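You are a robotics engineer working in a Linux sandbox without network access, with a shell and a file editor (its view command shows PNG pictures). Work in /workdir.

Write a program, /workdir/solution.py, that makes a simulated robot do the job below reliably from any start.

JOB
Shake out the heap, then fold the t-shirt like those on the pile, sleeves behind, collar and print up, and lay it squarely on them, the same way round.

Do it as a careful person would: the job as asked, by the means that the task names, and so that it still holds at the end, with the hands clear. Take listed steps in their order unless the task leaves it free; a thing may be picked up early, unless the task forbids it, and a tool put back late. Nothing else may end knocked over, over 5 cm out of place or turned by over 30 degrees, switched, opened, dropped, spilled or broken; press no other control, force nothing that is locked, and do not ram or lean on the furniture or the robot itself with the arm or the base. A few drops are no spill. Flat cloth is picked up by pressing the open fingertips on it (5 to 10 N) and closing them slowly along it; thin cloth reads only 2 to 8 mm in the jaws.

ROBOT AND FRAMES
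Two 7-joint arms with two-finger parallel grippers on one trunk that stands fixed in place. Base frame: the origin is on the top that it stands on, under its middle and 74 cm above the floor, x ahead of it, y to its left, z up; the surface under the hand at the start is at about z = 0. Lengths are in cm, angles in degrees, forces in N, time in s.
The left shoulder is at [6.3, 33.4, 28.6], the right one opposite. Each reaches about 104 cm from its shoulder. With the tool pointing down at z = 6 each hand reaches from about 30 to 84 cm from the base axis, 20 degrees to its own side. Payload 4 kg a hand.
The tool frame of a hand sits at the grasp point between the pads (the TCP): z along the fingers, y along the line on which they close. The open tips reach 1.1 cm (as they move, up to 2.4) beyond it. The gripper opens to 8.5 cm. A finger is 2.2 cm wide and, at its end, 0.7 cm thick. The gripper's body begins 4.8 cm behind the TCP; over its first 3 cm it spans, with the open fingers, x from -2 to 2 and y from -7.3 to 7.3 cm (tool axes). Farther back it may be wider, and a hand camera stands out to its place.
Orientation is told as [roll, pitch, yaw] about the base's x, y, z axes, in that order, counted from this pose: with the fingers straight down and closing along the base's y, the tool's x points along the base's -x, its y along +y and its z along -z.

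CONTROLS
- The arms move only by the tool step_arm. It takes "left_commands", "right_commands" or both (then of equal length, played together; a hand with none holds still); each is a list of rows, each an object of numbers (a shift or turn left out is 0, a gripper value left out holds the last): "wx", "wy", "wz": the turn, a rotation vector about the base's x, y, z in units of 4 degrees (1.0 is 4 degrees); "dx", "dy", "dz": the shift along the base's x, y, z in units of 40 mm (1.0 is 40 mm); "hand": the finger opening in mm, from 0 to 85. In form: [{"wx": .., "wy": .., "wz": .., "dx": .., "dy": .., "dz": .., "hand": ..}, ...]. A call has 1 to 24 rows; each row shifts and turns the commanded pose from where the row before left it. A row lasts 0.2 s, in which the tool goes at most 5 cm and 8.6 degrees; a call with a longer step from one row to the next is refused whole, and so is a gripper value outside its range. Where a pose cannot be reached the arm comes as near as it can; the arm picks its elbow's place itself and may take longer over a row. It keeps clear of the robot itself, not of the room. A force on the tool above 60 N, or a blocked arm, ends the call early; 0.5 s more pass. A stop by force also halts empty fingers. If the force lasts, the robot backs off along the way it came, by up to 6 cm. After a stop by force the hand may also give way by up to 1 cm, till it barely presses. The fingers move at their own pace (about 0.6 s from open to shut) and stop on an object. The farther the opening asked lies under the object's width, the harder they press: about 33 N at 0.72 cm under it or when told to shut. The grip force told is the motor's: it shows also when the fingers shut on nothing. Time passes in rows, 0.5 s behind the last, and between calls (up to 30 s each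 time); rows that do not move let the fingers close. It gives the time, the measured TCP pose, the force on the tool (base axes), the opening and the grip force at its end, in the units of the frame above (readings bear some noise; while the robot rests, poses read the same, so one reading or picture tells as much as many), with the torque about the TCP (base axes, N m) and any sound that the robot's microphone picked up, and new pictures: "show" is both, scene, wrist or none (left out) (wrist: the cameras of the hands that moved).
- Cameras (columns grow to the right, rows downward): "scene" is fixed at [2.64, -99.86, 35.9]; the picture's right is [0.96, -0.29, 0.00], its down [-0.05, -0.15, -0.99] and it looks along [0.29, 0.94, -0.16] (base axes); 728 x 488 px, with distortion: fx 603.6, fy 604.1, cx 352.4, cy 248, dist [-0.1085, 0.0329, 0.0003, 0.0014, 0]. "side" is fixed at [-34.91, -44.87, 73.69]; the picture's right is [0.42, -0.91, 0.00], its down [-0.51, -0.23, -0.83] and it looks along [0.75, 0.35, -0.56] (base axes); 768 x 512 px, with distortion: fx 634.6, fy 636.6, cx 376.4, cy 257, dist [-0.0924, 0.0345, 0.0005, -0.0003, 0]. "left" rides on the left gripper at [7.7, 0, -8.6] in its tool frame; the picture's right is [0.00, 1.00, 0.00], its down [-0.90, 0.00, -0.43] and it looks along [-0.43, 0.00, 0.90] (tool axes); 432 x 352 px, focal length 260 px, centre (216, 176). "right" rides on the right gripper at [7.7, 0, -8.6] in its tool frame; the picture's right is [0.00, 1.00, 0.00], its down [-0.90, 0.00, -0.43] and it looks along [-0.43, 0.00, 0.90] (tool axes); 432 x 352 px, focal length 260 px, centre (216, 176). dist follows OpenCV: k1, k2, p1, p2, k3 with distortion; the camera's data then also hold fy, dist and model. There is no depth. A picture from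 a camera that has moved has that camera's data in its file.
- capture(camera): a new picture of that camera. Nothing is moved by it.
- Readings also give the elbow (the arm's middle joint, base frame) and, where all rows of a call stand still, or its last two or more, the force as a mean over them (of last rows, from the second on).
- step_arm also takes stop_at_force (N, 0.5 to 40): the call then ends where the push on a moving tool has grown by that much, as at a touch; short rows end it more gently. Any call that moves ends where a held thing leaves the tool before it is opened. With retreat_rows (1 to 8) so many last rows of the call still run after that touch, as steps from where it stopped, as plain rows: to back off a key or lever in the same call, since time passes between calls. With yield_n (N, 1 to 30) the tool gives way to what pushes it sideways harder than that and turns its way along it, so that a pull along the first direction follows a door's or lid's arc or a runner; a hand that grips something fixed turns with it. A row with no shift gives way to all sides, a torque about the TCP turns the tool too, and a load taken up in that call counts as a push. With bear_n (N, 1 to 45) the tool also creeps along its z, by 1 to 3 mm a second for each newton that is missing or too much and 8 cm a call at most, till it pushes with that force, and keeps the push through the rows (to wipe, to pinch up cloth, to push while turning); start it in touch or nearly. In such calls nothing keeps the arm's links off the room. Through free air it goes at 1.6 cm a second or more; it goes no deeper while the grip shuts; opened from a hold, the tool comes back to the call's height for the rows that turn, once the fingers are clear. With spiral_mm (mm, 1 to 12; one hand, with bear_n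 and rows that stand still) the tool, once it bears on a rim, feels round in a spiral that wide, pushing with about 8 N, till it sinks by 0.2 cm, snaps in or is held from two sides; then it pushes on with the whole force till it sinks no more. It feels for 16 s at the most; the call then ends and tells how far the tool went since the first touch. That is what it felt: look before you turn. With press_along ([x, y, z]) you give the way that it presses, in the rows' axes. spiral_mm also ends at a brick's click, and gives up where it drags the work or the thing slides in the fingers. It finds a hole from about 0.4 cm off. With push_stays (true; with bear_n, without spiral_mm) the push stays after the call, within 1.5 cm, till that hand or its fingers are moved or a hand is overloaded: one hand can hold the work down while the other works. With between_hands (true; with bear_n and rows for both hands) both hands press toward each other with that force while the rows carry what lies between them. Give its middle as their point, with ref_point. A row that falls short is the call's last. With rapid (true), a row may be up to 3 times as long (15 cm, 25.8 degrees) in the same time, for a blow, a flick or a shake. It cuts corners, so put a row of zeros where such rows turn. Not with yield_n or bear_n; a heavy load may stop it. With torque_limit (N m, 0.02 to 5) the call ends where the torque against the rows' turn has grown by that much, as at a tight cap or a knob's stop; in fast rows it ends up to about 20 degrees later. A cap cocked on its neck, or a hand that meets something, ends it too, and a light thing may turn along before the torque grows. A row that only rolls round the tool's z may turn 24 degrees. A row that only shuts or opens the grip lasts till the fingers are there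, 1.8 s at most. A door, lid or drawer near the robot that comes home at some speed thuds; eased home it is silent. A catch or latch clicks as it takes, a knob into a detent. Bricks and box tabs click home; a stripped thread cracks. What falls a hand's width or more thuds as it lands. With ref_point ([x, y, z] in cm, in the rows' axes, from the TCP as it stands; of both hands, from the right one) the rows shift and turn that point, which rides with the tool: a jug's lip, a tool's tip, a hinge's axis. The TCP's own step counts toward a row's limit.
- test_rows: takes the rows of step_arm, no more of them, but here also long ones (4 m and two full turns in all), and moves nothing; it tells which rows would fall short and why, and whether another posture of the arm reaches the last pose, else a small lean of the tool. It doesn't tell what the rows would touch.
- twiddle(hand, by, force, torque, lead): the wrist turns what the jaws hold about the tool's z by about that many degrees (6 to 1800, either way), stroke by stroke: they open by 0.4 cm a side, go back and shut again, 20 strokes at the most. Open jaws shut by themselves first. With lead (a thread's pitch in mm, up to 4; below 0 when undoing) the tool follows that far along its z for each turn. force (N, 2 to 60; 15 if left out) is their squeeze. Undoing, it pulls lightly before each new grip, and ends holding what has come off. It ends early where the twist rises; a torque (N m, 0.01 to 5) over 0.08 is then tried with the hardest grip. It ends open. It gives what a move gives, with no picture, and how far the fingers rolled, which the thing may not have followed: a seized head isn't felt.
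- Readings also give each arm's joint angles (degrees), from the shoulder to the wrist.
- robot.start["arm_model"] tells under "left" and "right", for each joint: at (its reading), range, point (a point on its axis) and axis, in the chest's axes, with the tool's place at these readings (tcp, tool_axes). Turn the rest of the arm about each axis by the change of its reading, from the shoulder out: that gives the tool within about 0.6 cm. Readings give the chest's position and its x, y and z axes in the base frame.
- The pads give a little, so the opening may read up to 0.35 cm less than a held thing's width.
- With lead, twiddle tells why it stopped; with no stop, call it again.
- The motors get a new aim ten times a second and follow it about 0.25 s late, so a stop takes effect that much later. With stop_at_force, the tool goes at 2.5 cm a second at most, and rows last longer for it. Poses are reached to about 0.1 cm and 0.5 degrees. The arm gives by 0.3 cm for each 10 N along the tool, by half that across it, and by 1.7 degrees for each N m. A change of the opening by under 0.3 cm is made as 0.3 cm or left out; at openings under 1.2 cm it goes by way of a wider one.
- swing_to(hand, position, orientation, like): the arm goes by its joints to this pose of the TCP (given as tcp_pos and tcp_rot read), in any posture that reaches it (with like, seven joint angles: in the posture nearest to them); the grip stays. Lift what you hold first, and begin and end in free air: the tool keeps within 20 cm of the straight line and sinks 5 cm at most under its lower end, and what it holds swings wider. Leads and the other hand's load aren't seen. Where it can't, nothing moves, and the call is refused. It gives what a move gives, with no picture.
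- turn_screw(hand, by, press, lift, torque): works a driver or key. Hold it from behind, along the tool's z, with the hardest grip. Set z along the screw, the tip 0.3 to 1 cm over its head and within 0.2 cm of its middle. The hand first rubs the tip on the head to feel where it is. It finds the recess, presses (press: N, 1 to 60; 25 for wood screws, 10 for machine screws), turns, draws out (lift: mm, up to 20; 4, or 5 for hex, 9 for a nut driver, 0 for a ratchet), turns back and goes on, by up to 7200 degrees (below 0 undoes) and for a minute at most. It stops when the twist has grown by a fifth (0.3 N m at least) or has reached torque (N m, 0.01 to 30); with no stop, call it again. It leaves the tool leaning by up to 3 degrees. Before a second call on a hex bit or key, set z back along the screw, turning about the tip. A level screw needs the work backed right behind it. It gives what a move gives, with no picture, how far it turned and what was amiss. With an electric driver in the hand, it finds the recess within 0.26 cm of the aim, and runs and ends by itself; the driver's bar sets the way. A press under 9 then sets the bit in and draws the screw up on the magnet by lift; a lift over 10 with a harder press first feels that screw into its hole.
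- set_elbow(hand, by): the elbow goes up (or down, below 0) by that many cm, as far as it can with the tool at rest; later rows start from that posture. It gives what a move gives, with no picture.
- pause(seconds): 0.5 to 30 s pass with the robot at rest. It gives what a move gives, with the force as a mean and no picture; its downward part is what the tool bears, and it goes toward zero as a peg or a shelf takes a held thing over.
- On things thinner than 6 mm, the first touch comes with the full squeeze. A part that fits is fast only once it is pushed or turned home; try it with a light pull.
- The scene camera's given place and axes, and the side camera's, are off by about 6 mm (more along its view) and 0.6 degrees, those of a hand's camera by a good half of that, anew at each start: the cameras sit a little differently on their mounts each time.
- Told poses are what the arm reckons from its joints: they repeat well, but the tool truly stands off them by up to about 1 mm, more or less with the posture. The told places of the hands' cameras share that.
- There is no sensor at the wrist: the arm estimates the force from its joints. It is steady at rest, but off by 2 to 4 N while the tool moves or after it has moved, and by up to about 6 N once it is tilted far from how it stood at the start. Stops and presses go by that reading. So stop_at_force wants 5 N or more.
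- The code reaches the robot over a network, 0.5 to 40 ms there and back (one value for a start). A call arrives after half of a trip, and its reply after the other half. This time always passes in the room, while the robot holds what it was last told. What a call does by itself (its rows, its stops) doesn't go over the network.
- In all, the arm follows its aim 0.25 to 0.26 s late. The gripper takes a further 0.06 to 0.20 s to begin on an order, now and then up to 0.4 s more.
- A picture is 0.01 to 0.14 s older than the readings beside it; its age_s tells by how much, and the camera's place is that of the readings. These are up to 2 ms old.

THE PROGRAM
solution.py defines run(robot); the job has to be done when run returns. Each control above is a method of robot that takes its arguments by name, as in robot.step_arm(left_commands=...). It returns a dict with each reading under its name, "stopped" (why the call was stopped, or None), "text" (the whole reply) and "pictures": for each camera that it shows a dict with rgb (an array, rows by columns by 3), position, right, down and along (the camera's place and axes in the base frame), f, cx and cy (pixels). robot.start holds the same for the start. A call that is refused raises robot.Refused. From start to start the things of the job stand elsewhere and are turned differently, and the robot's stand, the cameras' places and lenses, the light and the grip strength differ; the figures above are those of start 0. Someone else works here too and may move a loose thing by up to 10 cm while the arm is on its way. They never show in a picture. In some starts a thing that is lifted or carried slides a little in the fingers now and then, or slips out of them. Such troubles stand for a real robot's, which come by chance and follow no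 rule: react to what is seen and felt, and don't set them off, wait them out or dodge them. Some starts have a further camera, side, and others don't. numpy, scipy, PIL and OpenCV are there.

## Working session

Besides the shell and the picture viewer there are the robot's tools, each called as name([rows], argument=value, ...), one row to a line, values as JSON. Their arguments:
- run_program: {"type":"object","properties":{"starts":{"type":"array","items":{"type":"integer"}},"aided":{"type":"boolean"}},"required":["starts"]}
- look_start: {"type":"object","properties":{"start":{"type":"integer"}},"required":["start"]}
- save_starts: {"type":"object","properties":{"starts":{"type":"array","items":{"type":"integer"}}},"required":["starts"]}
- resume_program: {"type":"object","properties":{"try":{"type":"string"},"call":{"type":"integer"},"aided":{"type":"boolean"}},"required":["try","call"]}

Start 0 reads:
t: 0.0
left_tcp_pos: [45.95, -1.02, 37.22]
left_tcp_rot: [0.0, 0.0, -0.1]
left_force: [0.0, 0.0, 0.0]
left_moment: [0.0, 0.0, 0.0]
left_width: 8.51
left_finger_force: 0.0
left_joint angles: [34.6, 30.9, -11.7, 53.5, 6.0, 96.1, 136.0]
left_elbow: [24.0, 21.21, 64.8]
right_tcp_pos: [41.61, -46.9, 36.86]
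right_tcp_rot: [0.0, 0.0, -0.1]
right_force: [0.0, 0.0, 0.0]
right_moment: [0.0, 0.0, 0.0]
right_width: 8.51
right_finger_force: 0.0
right_joint angles: [23.5, 12.6, 57.6, 86.1, -10.6, 87.1, -146.1]
right_elbow: [15.22, -29.9, 69.5]
chest position: [0.0, -0.0, 28.57]
chest axes: [[1.0, -0.0004, 0.0], [0.0004, 1.0, 0.0], [0.0, 0.0, 1.0]]
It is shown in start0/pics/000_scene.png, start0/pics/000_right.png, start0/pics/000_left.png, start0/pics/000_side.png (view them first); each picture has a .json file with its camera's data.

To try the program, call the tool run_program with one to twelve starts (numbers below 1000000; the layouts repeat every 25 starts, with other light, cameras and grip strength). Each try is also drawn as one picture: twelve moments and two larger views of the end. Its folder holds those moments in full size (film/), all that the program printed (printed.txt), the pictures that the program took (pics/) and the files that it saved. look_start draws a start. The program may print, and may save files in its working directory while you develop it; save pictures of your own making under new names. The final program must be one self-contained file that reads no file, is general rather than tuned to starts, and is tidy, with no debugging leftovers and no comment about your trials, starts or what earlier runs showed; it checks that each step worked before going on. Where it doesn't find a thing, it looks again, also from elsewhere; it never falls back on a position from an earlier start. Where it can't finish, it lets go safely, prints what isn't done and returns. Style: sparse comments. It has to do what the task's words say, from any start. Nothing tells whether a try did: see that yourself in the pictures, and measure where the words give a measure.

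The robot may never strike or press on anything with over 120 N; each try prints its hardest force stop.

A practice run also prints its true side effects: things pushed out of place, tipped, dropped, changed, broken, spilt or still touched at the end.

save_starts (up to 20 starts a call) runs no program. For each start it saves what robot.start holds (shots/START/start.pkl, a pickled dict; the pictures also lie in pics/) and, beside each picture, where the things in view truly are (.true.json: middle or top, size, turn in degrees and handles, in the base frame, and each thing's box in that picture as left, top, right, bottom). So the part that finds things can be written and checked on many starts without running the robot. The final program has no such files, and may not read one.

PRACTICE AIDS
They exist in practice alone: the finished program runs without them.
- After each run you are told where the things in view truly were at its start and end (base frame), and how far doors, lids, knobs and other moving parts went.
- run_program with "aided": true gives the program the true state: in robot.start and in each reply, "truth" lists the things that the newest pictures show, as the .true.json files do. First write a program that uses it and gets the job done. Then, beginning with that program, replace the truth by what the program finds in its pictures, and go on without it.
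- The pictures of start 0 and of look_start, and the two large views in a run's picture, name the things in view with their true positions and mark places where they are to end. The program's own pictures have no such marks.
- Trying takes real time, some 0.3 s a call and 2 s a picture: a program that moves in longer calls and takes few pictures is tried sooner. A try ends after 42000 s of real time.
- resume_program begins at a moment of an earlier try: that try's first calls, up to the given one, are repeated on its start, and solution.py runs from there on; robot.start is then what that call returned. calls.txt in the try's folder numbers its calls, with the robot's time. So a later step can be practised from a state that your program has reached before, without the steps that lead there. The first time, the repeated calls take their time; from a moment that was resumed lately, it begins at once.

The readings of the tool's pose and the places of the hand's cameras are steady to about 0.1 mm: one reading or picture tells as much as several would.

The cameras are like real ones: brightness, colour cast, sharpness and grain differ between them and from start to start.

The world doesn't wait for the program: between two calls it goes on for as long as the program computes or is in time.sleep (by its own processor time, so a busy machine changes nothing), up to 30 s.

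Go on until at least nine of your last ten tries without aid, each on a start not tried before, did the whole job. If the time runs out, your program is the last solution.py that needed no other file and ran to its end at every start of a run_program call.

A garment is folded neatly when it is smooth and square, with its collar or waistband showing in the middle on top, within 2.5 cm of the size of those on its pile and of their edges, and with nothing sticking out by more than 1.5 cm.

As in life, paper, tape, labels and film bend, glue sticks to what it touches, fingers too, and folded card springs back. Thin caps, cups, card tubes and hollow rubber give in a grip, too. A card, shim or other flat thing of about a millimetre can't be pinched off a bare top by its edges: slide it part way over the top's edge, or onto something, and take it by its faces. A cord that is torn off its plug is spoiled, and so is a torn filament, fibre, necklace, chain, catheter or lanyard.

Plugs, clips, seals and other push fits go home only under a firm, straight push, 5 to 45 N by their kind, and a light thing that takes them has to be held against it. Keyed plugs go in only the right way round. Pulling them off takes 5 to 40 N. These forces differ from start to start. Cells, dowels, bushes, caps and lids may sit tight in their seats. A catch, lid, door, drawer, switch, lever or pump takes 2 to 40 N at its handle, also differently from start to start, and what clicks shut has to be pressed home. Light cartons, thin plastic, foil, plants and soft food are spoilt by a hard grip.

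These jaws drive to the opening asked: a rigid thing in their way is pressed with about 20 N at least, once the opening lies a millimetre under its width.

```bash
cd /workdir; ls -laR . | head -50; cat start0/pics/*.json; nproc; free -g; python3 -c "import sys,numpy,scipy,cv2;print(sys.version,numpy.__version__,scipy.__version__,cv2.__version__)"; pip list 2>/dev/null
```

```text
.:
total 16
drwxr-xr-x  4 agent agent 4096 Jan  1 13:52 .
drwxr-xr-x 22 root  root  4096 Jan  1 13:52 ..
drwxr-xr-x  2 agent agent 4096 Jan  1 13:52 pics
drwxr-xr-x  3 agent agent 4096 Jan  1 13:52 start0

./pics:
total 8
drwxr-xr-x 2 agent agent 4096 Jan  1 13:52 .
drwxr-xr-x 4 agent agent 4096 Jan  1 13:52 ..

./start0:
total 12
drwxr-xr-x 3 agent agent 4096 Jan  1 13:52 .
drwxr-xr-x 4 agent agent 4096 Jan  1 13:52 ..
drwxr-xr-x 2 agent agent 4096 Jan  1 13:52 pics

./start0/pics:
total 1156
drwxr-xr-x 2 agent agent   4096 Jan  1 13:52 .
drwxr-xr-x 3 agent agent   4096 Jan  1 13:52 ..
-rw-r--r-- 1 agent agent    192 Jan  1  1970 000_left.json
-rw-r--r-- 1 agent agent 137306 Jan  1  1970 000_left.png
-rw-r--r-- 1 agent agent    194 Jan  1  1970 000_right.json
-rw-r--r-- 1 agent agent 145589 Jan  1  1970 000_right.png
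-rw-r--r-- 1 agent agent    272 Jan  1  1970 000_scene.json
-rw-r--r-- 1 agent agent 364056 Jan  1  1970 000_scene.png
-rw-r--r-- 1 agent agent    276 Jan  1  1970 000_side.json
-rw-r--r-- 1 agent agent 504561 Jan  1  1970 000_side.png
{"position": [38.36, -1.01, 45.82], "right": [0.0002, 1.0, -0.0021], "down": [0.9026, 0.0007, 0.4304], "along": [0.4304, -0.002, -0.9026], "f": 260.2, "cx": 216.0, "cy": 176.0, "age_s": 0.042}{"position": [33.96, -46.89, 45.57], "right": [0.0005, 1.0, -0.0022], "down": [0.9025, 0.0005, 0.4307], "along": [0.4307, -0.0022, -0.9025], "f": 260.2, "cx": 216.0, "cy": 176.0, "age_s": 0.031}{"position": [2.64, -99.86, 35.9], "right": [0.9566, -0.2914, 0.0], "down": [-0.0464, -0.1523, -0.9872], "along": [0.2877, 0.9444, -0.1592], "f": 603.6, "cx": 352.4, "cy": 248.0, "fy": 604.1, "dist": [-0.1085, 0.0329, 0.0003, 0.0014, 0], "model": "radial", "age_s": 0.025}{"position": [-34.91, -44.87, 73.69], "right": [0.4197, -0.9077, 0.0], "down": [-0.5075, -0.2346, -0.8291], "along": [0.7526, 0.3479, -0.5591], "f": 634.6, "cx": 376.4, "cy": 257.0, "fy": 636.6, "dist": [-0.0924, 0.0345, 0.0005, -0.0003, 0], "model": "radial", "age_s": 0.051}2
               total        used        free      shared  buff/cache   available
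Mem:               3           0           3           0           0           3
Swap:              0           0           0
3.13.15 (main, Aug  5 2026, 12:25:43) [GCC 15.3.0] 2.3.5 1.16.1 4.12.0
```

View /workdir/start0/pics/000_scene.png

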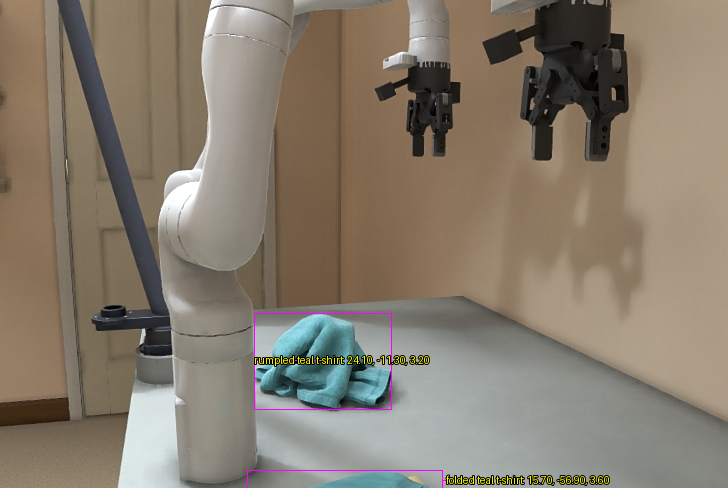

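View /workdir/start0/pics/000_side.png

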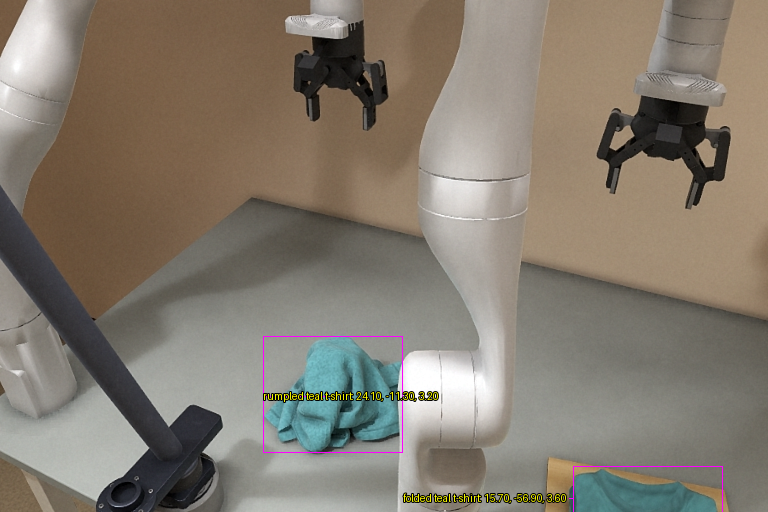

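View /workdir/start0/pics/000_left.png

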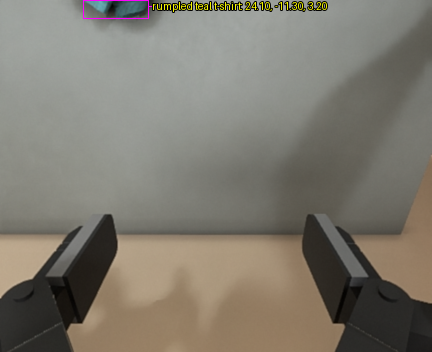

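View /workdir/start0/pics/000_right.png

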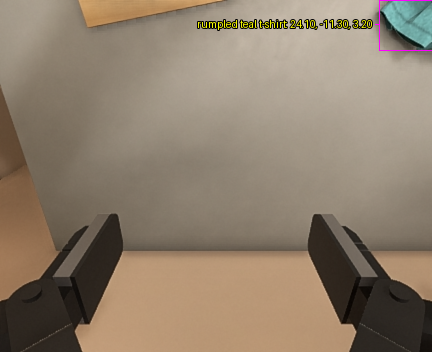

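save_starts(starts=[0,1,2,3,4,5,6,7,8,9,10,11,12])

```text
shots/0: start.pkl, pics/000_scene.true.json, pics/000_right.true.json, pics/000_left.true.json, pics/000_side.true.json
shots/1: start.pkl, pics/000_scene.true.json, pics/000_right.true.json, pics/000_left.true.json, pics/000_side.true.json
shots/2: start.pkl, pics/000_scene.true.json, pics/000_right.true.json, pics/000_left.true.json, pics/000_side.true.json
shots/3: start.pkl, pics/000_scene.true.json, pics/000_right.true.json, pics/000_left.true.json, pics/000_side.true.json
shots/4: start.pkl, pics/000_scene.true.json, pics/000_right.true.json, pics/000_left.true.json, pics/000_side.true.json
shots/5: start.pkl, pics/000_scene.true.json, pics/000_right.true.json, pics/000_left.true.json, pics/000_side.true.json
shots/6: start.pkl, pics/000_scene.true.json, pics/000_right.true.json, pics/000_left.true.json, pics/000_side.true.json
shots/7: start.pkl, pics/000_scene.true.json, pics/000_right.true.json, pics/000_left.true.json, pics/000_side.true.json
shots/8: start.pkl, pics/000_scene.true.json, pics/000_right.true.json, pics/000_left.true.json, pics/000_side.true.json
shots/9: start.pkl, pics/000_scene.true.json, pics/000_right.true.json, pics/000_left.true.json, pics/000_side.true.json
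shots/10: start.pkl, pics/000_scene.true.json, pics/000_right.true.json, pics/000_left.true.json, pics/000_side.true.json
shots/11: start.pkl, pics/000_scene.true.json, pics/000_right.true.json, pics/000_left.true.json, pics/000_side.true.json
shots/12: start.pkl, pics/000_scene.true.json, pics/000_right.true.json, pics/000_left.true.json, pics/000_side.true.json
```

look_start(start=1)

```text
t: 0.0
left_tcp_pos: [45.92, -2.06, 37.23]
left_tcp_rot: [-0.1, 0.0, 0.0]
left_force: [0.0, 0.0, 0.0]
left_moment: [0.0, 0.0, 0.0]
left_width: 8.51
left_finger_force: 0.1
left_joint angles: [37.4, 31.8, -8.0, 51.6, 4.2, 96.8, 136.3]
left_elbow: [23.91, 20.0, 64.42]
right_tcp_pos: [36.66, -50.92, 32.57]
right_tcp_rot: [-0.1, 0.0, -0.1]
right_force: [0.0, 0.0, 0.0]
right_moment: [0.0, 0.0, 0.0]
right_width: 8.51
right_finger_force: 0.0
right_joint angles: [-0.2, 6.7, 34.6, 96.9, -3.8, 77.5, -144.7]
right_elbow: [11.31, -33.7, 70.29]
chest position: [0.01, -0.0, 28.57]
chest axes: [[1.0, 0.0002, 0.0], [-0.0002, 1.0, 0.0], [0.0, 0.0, 1.0]]
pictures: runs/002_start1/pics/000_scene.png, runs/002_start1/pics/000_right.png, runs/002_start1/pics/000_left.png, runs/002_start1/pics/000_side.png
```

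```bash
cd /workdir; for i in 0 1 2 3 4 5 6 7 8 9 10 11 12; do echo == $i; ls shots/$i/pics | tr '\n' ' '; echo; cat shots/$i/pics/000_side.true.json; echo; done; python3 -c "
import pickle
s=pickle.load(open('shots/0/start.pkl','rb'))
for k,v in s.items():
    if k!='pictures': print(k,':',v)
print({k:list(v.keys()) for k,v in s['pictures'].items()})
"
```

```text
== 0
000_left.json 000_left.png 000_left.true.json 000_right.json 000_right.png 000_right.true.json 000_scene.json 000_scene.png 000_scene.true.json 000_side.json 000_side.png 000_side.true.json 
{"time_s": 0.0, "things": [{"name": "rumpled teal t-shirt", "centre": [24.1, -11.3, 3.2], "corners": [[29.0, -23.0, 0.8], [34.1, -15.6, 0.2], [16.9, -1.4, 0.3], [13.9, -6.3, 0.4]], "top_z": 11.1, "own_corners": [[16.2, -11.8, 0.1], [23.4, -10.9, 0.1], [29.1, -21.1, 0.1], [18.5, -3.6, 0.1]], "lies_open": 0.21, "neck": [32.5, -13.5, 0.5], "box": [263, 336, 402, 452]}, {"name": "folded teal t-shirt", "centre": [15.7, -56.9, 3.6], "size": [18.9, 22.9, 2.1], "yaw": -79.0, "tilt": 0, "foot_top_z": [2.6, 4.7], "box": [573, 466, 722, 526]}]}
== 1
000_left.json 000_left.png 000_left.true.json 000_right.json 000_right.png 000_right.true.json 000_scene.json 000_scene.png 000_scene.true.json 000_side.json 000_side.png 000_side.true.json 
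{"time_s": 0.0, "things": [{"name": "rumpled teal t-shirt", "centre": [1.0, -16.6, 3.2], "corners": [[13.3, -19.6, 0.8], [10.4, -11.1, 0.2], [-11.2, -16.5, 0.3], [-9.0, -21.8, 0.4]], "top_z": 11.1, "own_corners": [[-3.3, -23.3, 0.1], [0.3, -17.0, 0.1], [11.9, -18.4, 0.1], [-8.5, -16.5, 0.1]], "lies_open": 0.2, "neck": [7.8, -11.1, 0.5], "box": [167, 318, 285, 432]}, {"name": "folded teal t-shirt", "centre": [28.1, -40.4, 3.6], "size": [18.9, 22.9, 2.1], "yaw": -51.0, "tilt": 0, "foot_top_z": [2.6, 4.7], "box": [194, 512, 303, 528]}, {"name": "folded teal t-shirt", "centre": [28.1, -40.7, 1.5], "size": [18.9, 22.9, 2.1], "yaw": -53.0, "tilt": 0, "foot_top_z": [0.3, 2.7]}, {"name": "shirt board", "centre": [27.7, -40.3, 0.3], "size": [24.0, 28.0, 0.5], "yaw": -52.0, "tilt": 0, "foot_top_z": [0.0, 0.5], "box": [163, 506, 338, 528]}]}
== 2
000_left.json 000_left.png 000_left.true.json 000_right.json 000_right.png 000_right.true.json 000_scene.json 000_scene.png 000_scene.true.json 000_side.json 000_side.png 000_side.true.json 
{"time_s": 0.0, "things": [{"name": "rumpled teal t-shirt", "centre": [13.8, 12.1, 3.2], "corners": [[6.6, 1.6, 0.8], [15.6, 1.4, 0.2], [18.1, 23.6, 0.3], [12.4, 23.4, 0.4]], "top_z": 11.1, "own_corners": [[9.0, 18.5, 0.1], [13.7, 12.9, 0.1], [8.3, 2.6, 0.1], [17.2, 21.0, 0.1]], "lies_open": 0.21, "neck": [16.6, 3.9, 0.5], "box": [344, 309, 468, 395]}]}
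== 3
000_left.json 000_left.png 000_left.true.json 000_right.json 000_right.png 000_right.true.json 000_scene.json 000_scene.png 000_scene.true.json 000_side.json 000_side.png 000_side.true.json 
{"time_s": 0.0, "things": [{"name": "rumpled teal t-shirt", "centre": [16.1, 8.4, 3.2], "corners": [[10.0, -2.8, 0.8], [19.0, -2.2, 0.2], [19.3, 20.1, 0.3], [13.6, 19.4, 0.4]], "top_z": 11.1, "own_corners": [[10.7, 14.2, 0.1], [16.0, 9.1, 0.1], [11.6, -1.7, 0.1], [18.6, 17.5, 0.1]], "lies_open": 0.2, "neck": [19.7, 0.4, 0.5], "box": [363, 297, 476, 382]}]}
== 4
000_left.json 000_left.png 000_left.true.json 000_right.json 000_right.png 000_right.true.json 000_scene.json 000_scene.png 000_scene.true.json 000_side.json 000_side.png 000_side.true.json 
{"time_s": 0.0, "things": [{"name": "rumpled teal t-shirt", "centre": [12.9, -11.1, 3.2], "corners": [[25.6, -12.0, 0.8], [21.3, -4.1, 0.2], [0.8, -13.0, 0.3], [3.8, -17.9, 0.4]], "top_z": 11.1, "own_corners": [[9.7, -18.3, 0.1], [12.3, -11.5, 0.1], [23.9, -11.0, 0.1], [3.5, -12.5, 0.1]], "lies_open": 0.2, "neck": [18.7, -4.6, 0.5], "box": [289, 259, 418, 370]}, {"name": "folded teal t-shirt", "centre": [39.0, -41.7, 3.6], "size": [18.9, 22.9, 2.1], "yaw": -63.0, "tilt": 0, "foot_top_z": [2.6, 4.7], "box": [209, 463, 392, 528]}, {"name": "folded teal t-shirt", "centre": [38.5, -41.5, 1.5], "size": [18.9, 22.9, 2.1], "yaw": -66.0, "tilt": 0, "foot_top_z": [0.3, 2.7]}, {"name": "shirt board", "centre": [38.6, -41.6, 0.3], "size": [24.0, 28.0, 0.5], "yaw": -64.0, "tilt": 0, "foot_top_z": [0.0, 0.5], "box": [193, 441, 435, 528]}]}
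== 5
000_left.json 000_left.png 000_left.true.json 000_right.json 000_right.png 000_right.true.json 000_scene.json 000_scene.png 000_scene.true.json 000_side.json 000_side.png 000_side.true.json 
{"time_s": 0.0, "things": [{"name": "rumpled teal t-shirt", "centre": [16.9, -5.3, 3.2], "corners": [[23.1, -16.5, 0.8], [27.3, -8.5, 0.2], [8.6, 3.7, 0.3], [6.2, -1.6, 0.4]], "top_z": 11.1, "own_corners": [[9.1, -6.8, 0.1], [16.2, -5.1, 0.1], [23.0, -14.6, 0.1], [10.5, 1.6, 0.1]], "lies_open": 0.21, "neck": [25.5, -6.6, 0.5], "box": [257, 303, 384, 408]}, {"name": "folded teal t-shirt", "centre": [17.4, -57.1, 3.6], "size": [18.9, 22.9, 2.1], "yaw": -77.0, "tilt": 0, "foot_top_z": [2.6, 4.7]}, {"name": "folded teal t-shirt", "centre": [17.3, -56.1, 1.5], "size": [18.9, 22.9, 2.1], "yaw": -80.0, "tilt": 0, "foot_top_z": [0.3, 2.7]}, {"name": "shirt board", "centre": [17.0, -56.8, 0.3], "size": [24.0, 28.0, 0.5], "yaw": -79.0, "tilt": 0, "foot_top_z": [0.0, 0.5]}]}
== 6
000_left.json 000_left.png 000_left.true.json 000_right.json 000_right.png 000_right.true.json 000_scene.json 000_scene.png 000_scene.true.json 000_side.json 000_side.png 000_side.true.json 
{"time_s": 0.0, "things": [{"name": "rumpled teal t-shirt", "centre": [17.0, -13.3, 3.2], "corners": [[21.4, -25.3, 0.8], [26.8, -18.1, 0.2], [10.3, -3.1, 0.3], [7.1, -7.9, 0.4]], "top_z": 11.1, "own_corners": [[9.1, -13.4, 0.1], [16.4, -12.9, 0.1], [21.6, -23.3, 0.1], [11.8, -5.4, 0.1]], "lies_open": 0.21, "neck": [25.3, -15.9, 0.5], "box": [269, 323, 381, 410]}, {"name": "folded teal t-shirt", "centre": [16.1, -56.3, 3.6], "size": [18.9, 22.9, 2.1], "yaw": -103.0, "tilt": 0, "foot_top_z": [2.6, 4.7], "box": [480, 372, 608, 482]}, {"name": "folded teal t-shirt", "centre": [15.9, -56.2, 1.5], "size": [18.9, 22.9, 2.1], "yaw":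 -106.0, "tilt": 0, "foot_top_z": [0.3, 2.7], "box": [473, 405, 603, 492]}]}
== 7
000_left.json 000_left.png 000_left.true.json 000_right.json 000_right.png 000_right.true.json 000_scene.json 000_scene.png 000_scene.true.json 000_side.json 000_side.png 000_side.true.json 
{"time_s": 0.0, "things": [{"name": "rumpled teal t-shirt", "centre": [17.3, -19.1, 3.2], "corners": [[26.0, -28.4, 0.8], [28.2, -19.7, 0.2], [7.1, -12.4, 0.3], [6.1, -18.0, 0.4]], "top_z": 11.1, "own_corners": [[10.1, -22.4, 0.1], [16.6, -19.0, 0.1], [25.5, -26.6, 0.1], [9.4, -13.9, 0.1]], "lies_open": 0.21, "neck": [26.0, -18.2, 0.5], "box": [412, 326, 535, 465]}, {"name": "folded teal t-shirt", "centre": [36.2, -40.8, 3.6], "size": [18.9, 22.9, 2.1], "yaw": -67.0, "tilt": 0, "foot_top_z": [2.6, 4.7], "box": [532, 244, 645, 356]}, {"name": "folded teal t-shirt", "centre": [35.6, -40.4, 1.5], "size": [18.9, 22.9, 2.1], "yaw": -69.0, "tilt": 0, "foot_top_z": [0.3, 2.7], "box": [529, 273, 586, 367]}, {"name": "shirt board", "centre": [35.9, -40.7, 0.3], "size": [24.0, 28.0, 0.5], "yaw": -68.0, "tilt": 0, "foot_top_z": [0.0, 0.5], "box": [500, 236, 622, 392]}]}
== 8
000_left.json 000_left.png 000_left.true.json 000_right.json 000_right.png 000_right.true.json 000_scene.json 000_scene.png 000_scene.true.json 000_side.json 000_side.png 000_side.true.json 
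{"time_s": 0.0, "things": [{"name": "rumpled teal t-shirt", "centre": [17.0, 12.9, 3.2], "corners": [[12.2, 1.1, 0.8], [21.0, 2.8, 0.2], [18.8, 25.0, 0.3], [13.2, 23.6, 0.4]], "top_z": 11.1, "own_corners": [[11.0, 18.1, 0.1], [16.7, 13.6, 0.1], [13.7, 2.4, 0.1], [18.4, 22.3, 0.1]], "lies_open": 0.2, "neck": [21.4, 5.4, 0.5], "box": [402, 332, 579, 457]}]}
== 9
000_left.json 000_left.png 000_left.true.json 000_right.json 000_right.png 000_right.true.json 000_scene.json 000_scene.png 000_scene.true.json 000_side.json 000_side.png 000_side.true.json 
{"time_s": 0.0, "things": [{"name": "rumpled teal t-shirt", "centre": [17.0, 12.8, 3.2], "corners": [[13.8, 0.5, 0.8], [22.3, 3.3, 0.2], [17.2, 25.0, 0.3], [11.9, 22.9, 0.4]], "top_z": 11.1, "own_corners": [[10.4, 17.2, 0.1], [16.7, 13.5, 0.1], [15.0, 1.9, 0.1], [17.2, 22.3, 0.1]], "lies_open": 0.21, "neck": [22.3, 5.9, 0.5], "box": [327, 265, 424, 331]}]}
== 10
000_left.json 000_left.png 000_left.true.json 000_right.json 000_right.png 000_right.true.json 000_scene.json 000_scene.png 000_scene.true.json 000_side.json 000_side.png 000_side.true.json 
{"time_s": 0.0, "things": [{"name": "rumpled teal t-shirt", "centre": [2.1, -14.9, 3.2], "corners": [[12.7, -22.0, 0.8], [12.8, -13.0, 0.2], [-9.3, -10.7, 0.3], [-9.1, -16.4, 0.4]], "top_z": 11.1, "own_corners": [[-4.2, -19.7, 0.1], [1.4, -15.0, 0.1], [11.8, -20.3, 0.1], [-6.7, -11.6, 0.1]], "lies_open": 0.21, "neck": [10.4, -12.1, 0.5], "box": [236, 217, 327, 309]}, {"name": "folded teal t-shirt", "centre": [26.5, -41.4, 3.6], "size": [18.9, 22.9, 2.1], "yaw": -37.0, "tilt": 0, "foot_top_z": [2.6, 4.7], "box": [159, 347, 310, 451]}, {"name": "folded teal t-shirt", "centre": [26.0, -40.9, 1.5], "size": [18.9, 22.9, 2.1], "yaw": -40.0, "tilt": 0, "foot_top_z": [0.3, 2.7], "box": [158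, 372, 307, 453]}, {"name": "shirt board", "centre": [26.1, -41.5, 0.3], "size": [24.0, 28.0, 0.5], "yaw": -39.0, "tilt": 0, "foot_top_z": [0.0, 0.5], "box": [133, 347, 330, 483]}]}
== 11
000_left.json 000_left.png 000_left.true.json 000_right.json 000_right.png 000_right.true.json 000_scene.json 000_scene.png 000_scene.true.json 000_side.json 000_side.png 000_side.true.json 
{"time_s": 0.0, "things": [{"name": "rumpled teal t-shirt", "centre": [26.0, -4.4, 3.2], "corners": [[27.7, -17.0, 0.8], [34.5, -11.2, 0.2], [21.6, 7.0, 0.3], [17.5, 3.1, 0.4]], "top_z": 11.1, "own_corners": [[18.2, -2.8, 0.1], [25.5, -3.9, 0.1], [28.3, -15.2, 0.1], [22.6, 4.5, 0.1]], "lies_open": 0.21, "neck": [33.6, -8.7, 0.5], "box": [294, 315, 414, 422]}, {"name": "folded teal t-shirt", "centre": [14.3, -54.8, 3.6], "size": [18.9, 22.9, 2.1], "yaw": -73.0, "tilt": 0, "foot_top_z": [2.6, 4.7]}]}
== 12
000_left.json 000_left.png 000_left.true.json 000_right.json 000_right.png 000_right.true.json 000_scene.json 000_scene.png 000_scene.true.json 000_side.json 000_side.png 000_side.true.json 
{"time_s": 0.0, "things": [{"name": "rumpled teal t-shirt", "centre": [12.7, 14.4, 3.2], "corners": [[12.4, 1.7, 0.8], [20.1, 6.3, 0.2], [10.2, 26.3, 0.3], [5.5, 23.1, 0.4]], "top_z": 11.1, "own_corners": [[5.3, 17.2, 0.1], [12.3, 15.0, 0.1], [13.3, 3.3, 0.1], [10.8, 23.6, 0.1]], "lies_open": 0.2, "neck": [19.5, 8.9, 0.5], "box": [420, 282, 503, 413]}]}
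stopped : None
text : t: 0.0
left_tcp_pos: [45.95, -1.02, 37.22]
left_tcp_rot: [0.0, 0.0, -0.1]
left_force: [0.0, 0.0, 0.0]
left_moment: [0.0, 0.0, 0.0]
left_width: 8.51
left_finger_force: 0.0
left_joint angles: [34.6, 30.9, -11.7, 53.5, 6.0, 96.1, 136.0]
left_elbow: [24.0, 21.21, 64.8]
right_tcp_pos: [41.61, -46.9, 36.86]
right_tcp_rot: [0.0, 0.0, -0.1]
right_force: [0.0, 0.0, 0.0]
right_moment: [0.0, 0.0, 0.0]
right_width: 8.51
right_finger_force: 0.0
right_joint angles: [23.5, 12.6, 57.6, 86.1, -10.6, 87.1, -146.1]
right_elbow: [15.22, -29.9, 69.5]
chest position: [0.0, -0.0, 28.57]
chest axes: [[1.0, -0.0004, 0.0], [0.0004, 1.0, 0.0], [0.0, 0.0, 1.0]]
t : 0.0
left_tcp_pos : [45.95, -1.02, 37.22]
left_tcp_rot : [0.0, 0.0, -0.1]
left_force : [0.0, 0.0, 0.0]
left_moment : [0.0, 0.0, 0.0]
left_width : 8.51
left_finger_force : 0.0
left_joint angles : [34.6, 30.9, -11.7, 53.5, 6.0, 96.1, 136.0]
left_elbow : [24.0, 21.21, 64.8]
right_tcp_pos : [41.61, -46.9, 36.86]
right_tcp_rot : [0.0, 0.0, -0.1]
right_force : [0.0, 0.0, 0.0]
right_moment : [0.0, 0.0, 0.0]
right_width : 8.51
right_finger_force : 0.0
right_joint angles : [23.5, 12.6, 57.6, 86.1, -10.6, 87.1, -146.1]
right_elbow : [15.22, -29.9, 69.5]
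chest position : [0.0, -0.0, 28.57]
chest axes : [[1.0, -0.0004, 0.0], [0.0004, 1.0, 0.0], [0.0, 0.0, 1.0]]
arm_model : {'left': {'at': [34.65, 30.88, -11.7, 53.48, 6.0, 96.12, 135.95], 'range': [[-175.0, 175.0], [-126.0, 126.0], [-175.0, 175.0], [2.0, 145.0], [-175.0, 175.0], [-117.0, 117.0], [-175.0, 175.0]], 'point': [[6.0, 33.0, -12.83], [6.31, 33.44, 0.0], [15.55, 27.83, 18.06], [23.98, 21.24, 36.18], [38.42, 6.37, 38.48], [45.98, -0.97, 39.61], [45.97, -0.99, 22.86]], 'axis': [[0.0, 0.0, -1.0], [0.5685, 0.8227, 0.0], [0.4222, -0.2918, 0.8583], [0.6999, 0.7066, -0.1041], [0.7142, -0.6917, 0.1069], [0.6957, 0.7183, -0.0001], [0.0001, -0.0003, -1.0]], 'slides': [False, False, False, False, False, False, False], 'tcp': [45.97, -0.99, 8.66], 'tool_axes': [[-1.0, 0.0006, -0.0001], [0.0006, 1.0, -0.0003], [0.0001, -0.0003, -1.0]]}, 'right': {'at': [23.49, 12.59, 57.56, 86.13, -10.61, 87.07, -146.08], 'range': [[-175.0, 175.0], [-126.0, 126.0], [-175.0, 175.0], [2.0, 145.0], [-175.0, 175.0], [-117.0, 117.0], [-175.0, 175.0]], 'point': [[6.0, -33.0, -12.83], [6.21, -33.49, 0.0], [10.67, -32.25, 20.54], [15.23, -29.9, 40.95], [32.83, -41.01, 39.78], [41.61, -46.91, 39.24], [41.63, -46.9, 22.49]], 'axis': [[0.0, 0.0, 1.0], [-0.3986, 0.9171, 0.0], [-0.1999, -0.0869, -0.976], [0.5416, 0.8202, -0.184], [-0.8281, 0.5582, 0.0507], [0.559, 0.8292, -0.0002], [-0.0003, 0.0004, 1.0]], 'slides': [False, False, False, False, False, False, False], 'tcp': [41.63, -46.91, 8.29], 'tool_axes': [[-1.0, 0.0011, -0.0003], [0.0011, 1.0, -0.0004], [0.0003, -0.0004, -1.0]]}}
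{'scene': ['position', 'right', 'down', 'along', 'f', 'cx', 'cy', 'fy', 'dist', 'model', 'age_s', 'rgb'], 'right': ['position', 'right', 'down', 'along', 'f', 'cx', 'cy', 'age_s', 'rgb'], 'left': ['position', 'right', 'down', 'along', 'f', 'cx', 'cy', 'age_s', 'rgb'], 'side': ['position', 'right', 'down', 'along', 'f', 'cx', 'cy', 'fy', 'dist', 'model', 'age_s', 'rgb']}
```

```bash
cd /workdir; mkdir -p dev; cat > dev/mont.py <<'E'
import sys,cv2,numpy as np
def mont(files,out,cols,w):
    ims=[]
    for f in files:
        im=cv2.imread(f) if isinstance(f,str) else f
        h=int(im.shape[0]*w/im.shape[1])
        im=cv2.resize(im,(w,h),interpolation=cv2.INTER_AREA if w<im.shape[1] else cv2.INTER_CUBIC)
        if isinstance(f,str): cv2.putText(im,'/'.join(f.split('/')[-3:]).replace('pics/',''),(3,12),0,0.4,(0,255,255),1)
        ims.append(im)
    H=max(i.shape[0] for i in ims)
    ims=[np.pad(i,((0,H-i.shape[0]),(0,0),(0,0))) for i in ims]
    while len(ims)%cols: ims.append(np.zeros_like(ims[0]))
    cv2.imwrite(out,np.vstack([np.hstack(ims[i:i+cols]) for i in range(0,len(ims),cols)]))
if __name__=='__main__':
    mont(sys.argv[4:],sys.argv[1],int(sys.argv[2]),int(sys.argv[3]))
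E
python3 dev/mont.py dev/a.png 4 480 shots/{1,2,3,4,5,6,7,8,9,10,11,12}/pics/000_side.png; python3 dev/mont.py dev/b.png 4 480 shots/{1,2,3,4,5,6,7,8,9,10,11,12}/pics/000_scene.png
```

```text
(no output)
```

View /workdir/dev/a.png

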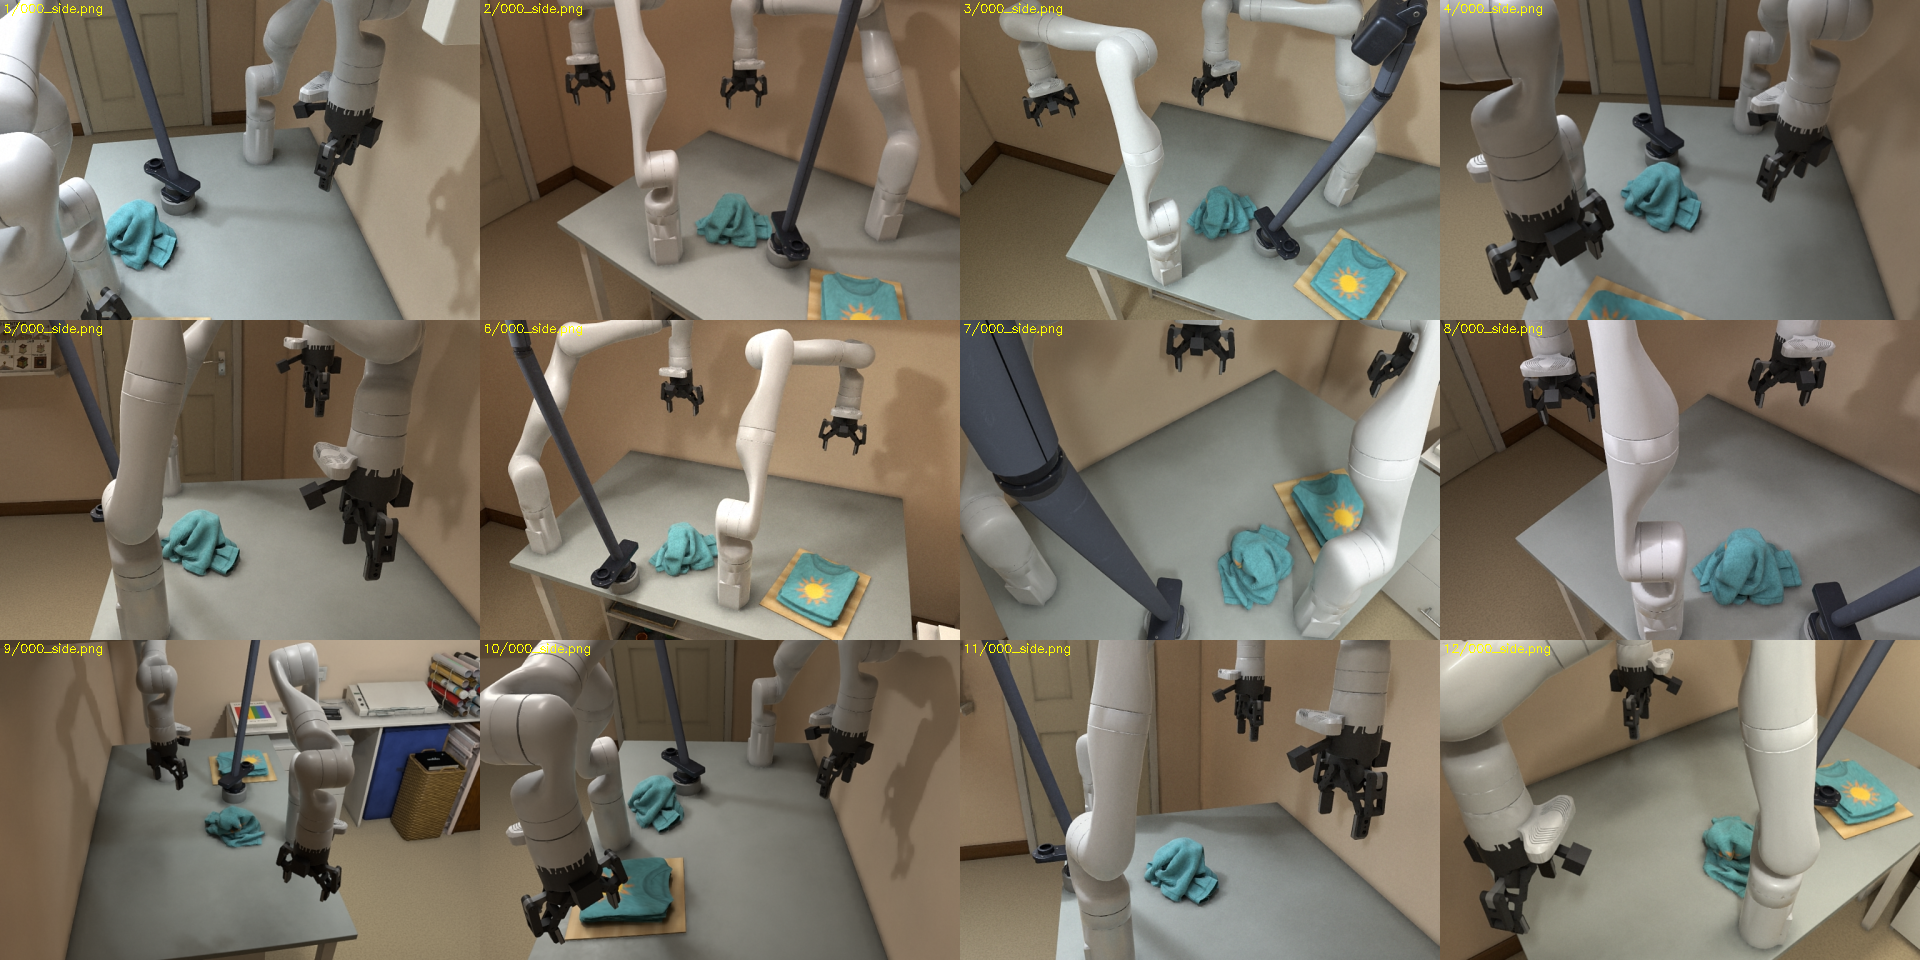

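View /workdir/dev/b.png

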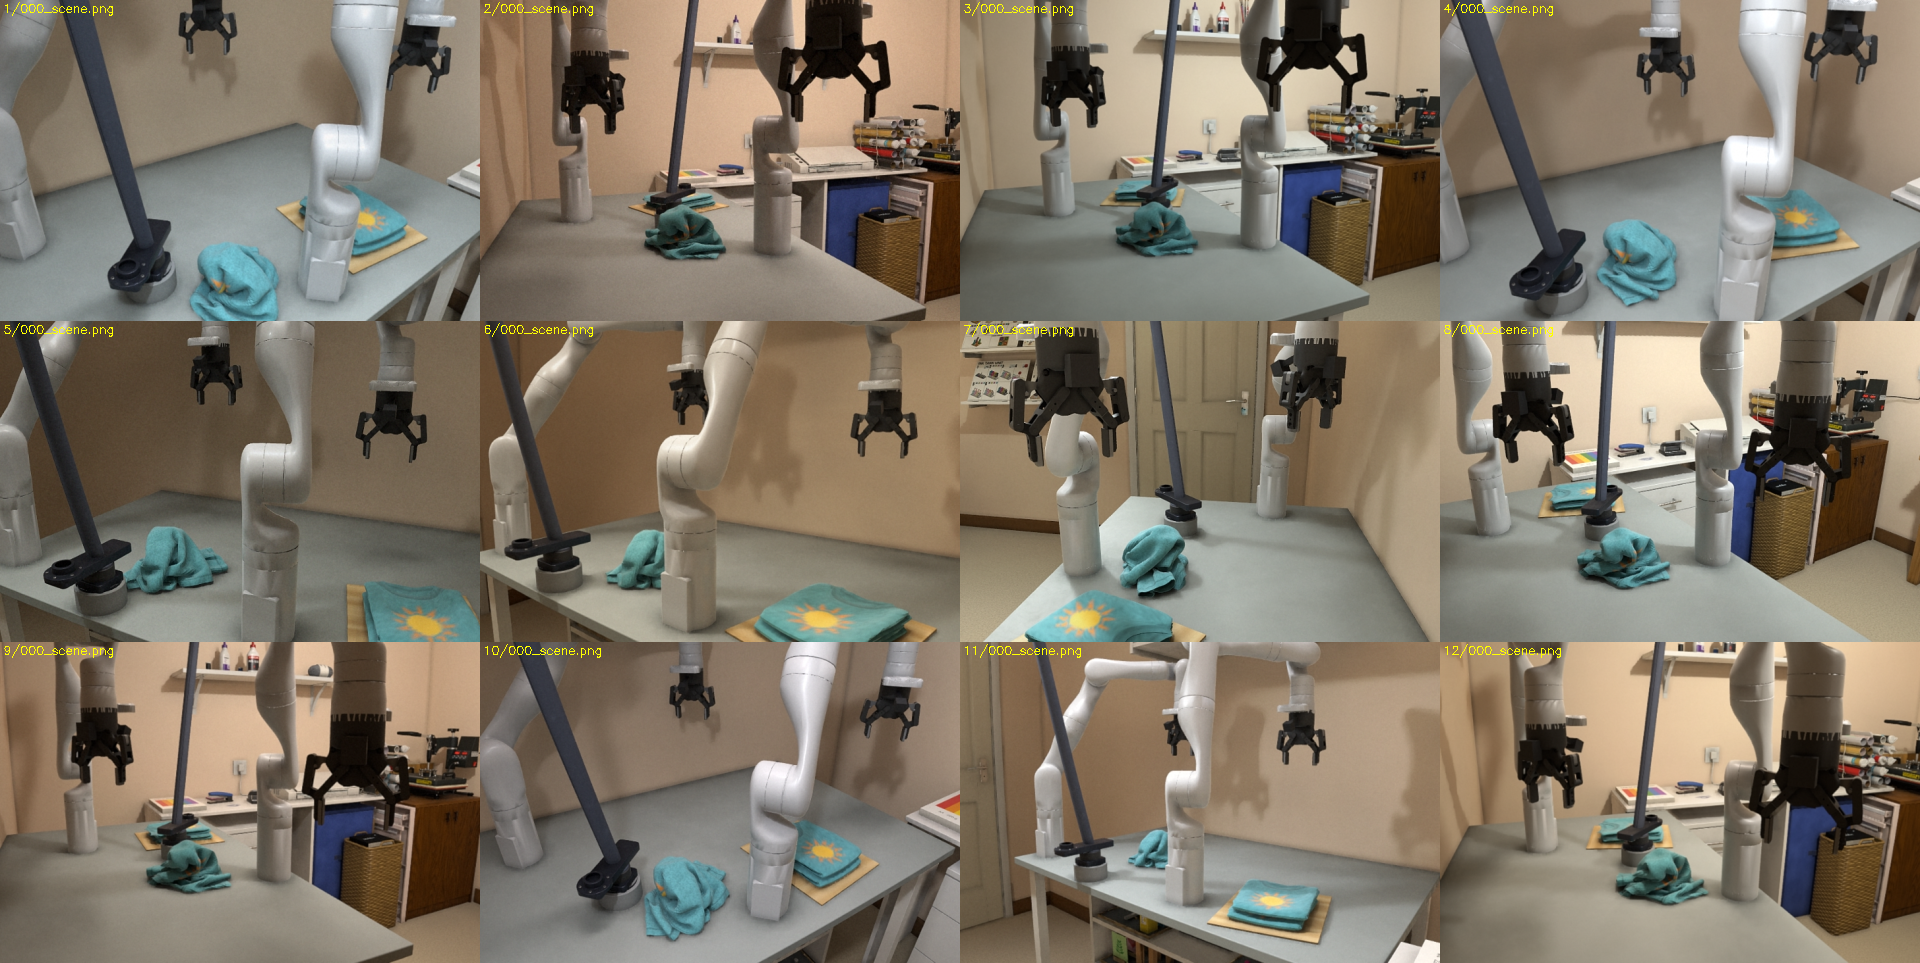

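save_starts(starts=[13,14,15,16,17,18,19,20,21,22,23,24,25,26,50])

```text
shots/13: start.pkl, pics/000_scene.true.json, pics/000_right.true.json, pics/000_left.true.json, pics/000_side.true.json
shots/14: start.pkl, pics/000_scene.true.json, pics/000_right.true.json, pics/000_left.true.json, pics/000_side.true.json
shots/15: start.pkl, pics/000_scene.true.json, pics/000_right.true.json, pics/000_left.true.json, pics/000_side.true.json
shots/16: start.pkl, pics/000_scene.true.json, pics/000_right.true.json, pics/000_left.true.json, pics/000_side.true.json
shots/17: start.pkl, pics/000_scene.true.json, pics/000_right.true.json, pics/000_left.true.json, pics/000_side.true.json
shots/18: start.pkl, pics/000_scene.true.json, pics/000_right.true.json, pics/000_left.true.json, pics/000_side.true.json
shots/19: start.pkl, pics/000_scene.true.json, pics/000_right.true.json, pics/000_left.true.json, pics/000_side.true.json
shots/20: start.pkl, pics/000_scene.true.json, pics/000_right.true.json, pics/000_left.true.json, pics/000_side.true.json
shots/21: start.pkl, pics/000_scene.true.json, pics/000_right.true.json, pics/000_left.true.json, pics/000_side.true.json
shots/22: start.pkl, pics/000_scene.true.json, pics/000_right.true.json, pics/000_left.true.json, pics/000_side.true.json
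shots/23: start.pkl, pics/000_scene.true.json, pics/000_right.true.json, pics/000_left.true.json, pics/000_side.true.json
shots/24: start.pkl, pics/000_scene.true.json, pics/000_right.true.json, pics/000_left.true.json, pics/000_side.true.json
shots/25: start.pkl, pics/000_scene.true.json, pics/000_right.true.json, pics/000_left.true.json, pics/000_side.true.json
shots/26: start.pkl, pics/000_scene.true.json, pics/000_right.true.json, pics/000_left.true.json, pics/000_side.true.json
shots/50: start.pkl, pics/000_scene.true.json, pics/000_right.true.json, pics/000_left.true.json, pics/000_side.true.json
```

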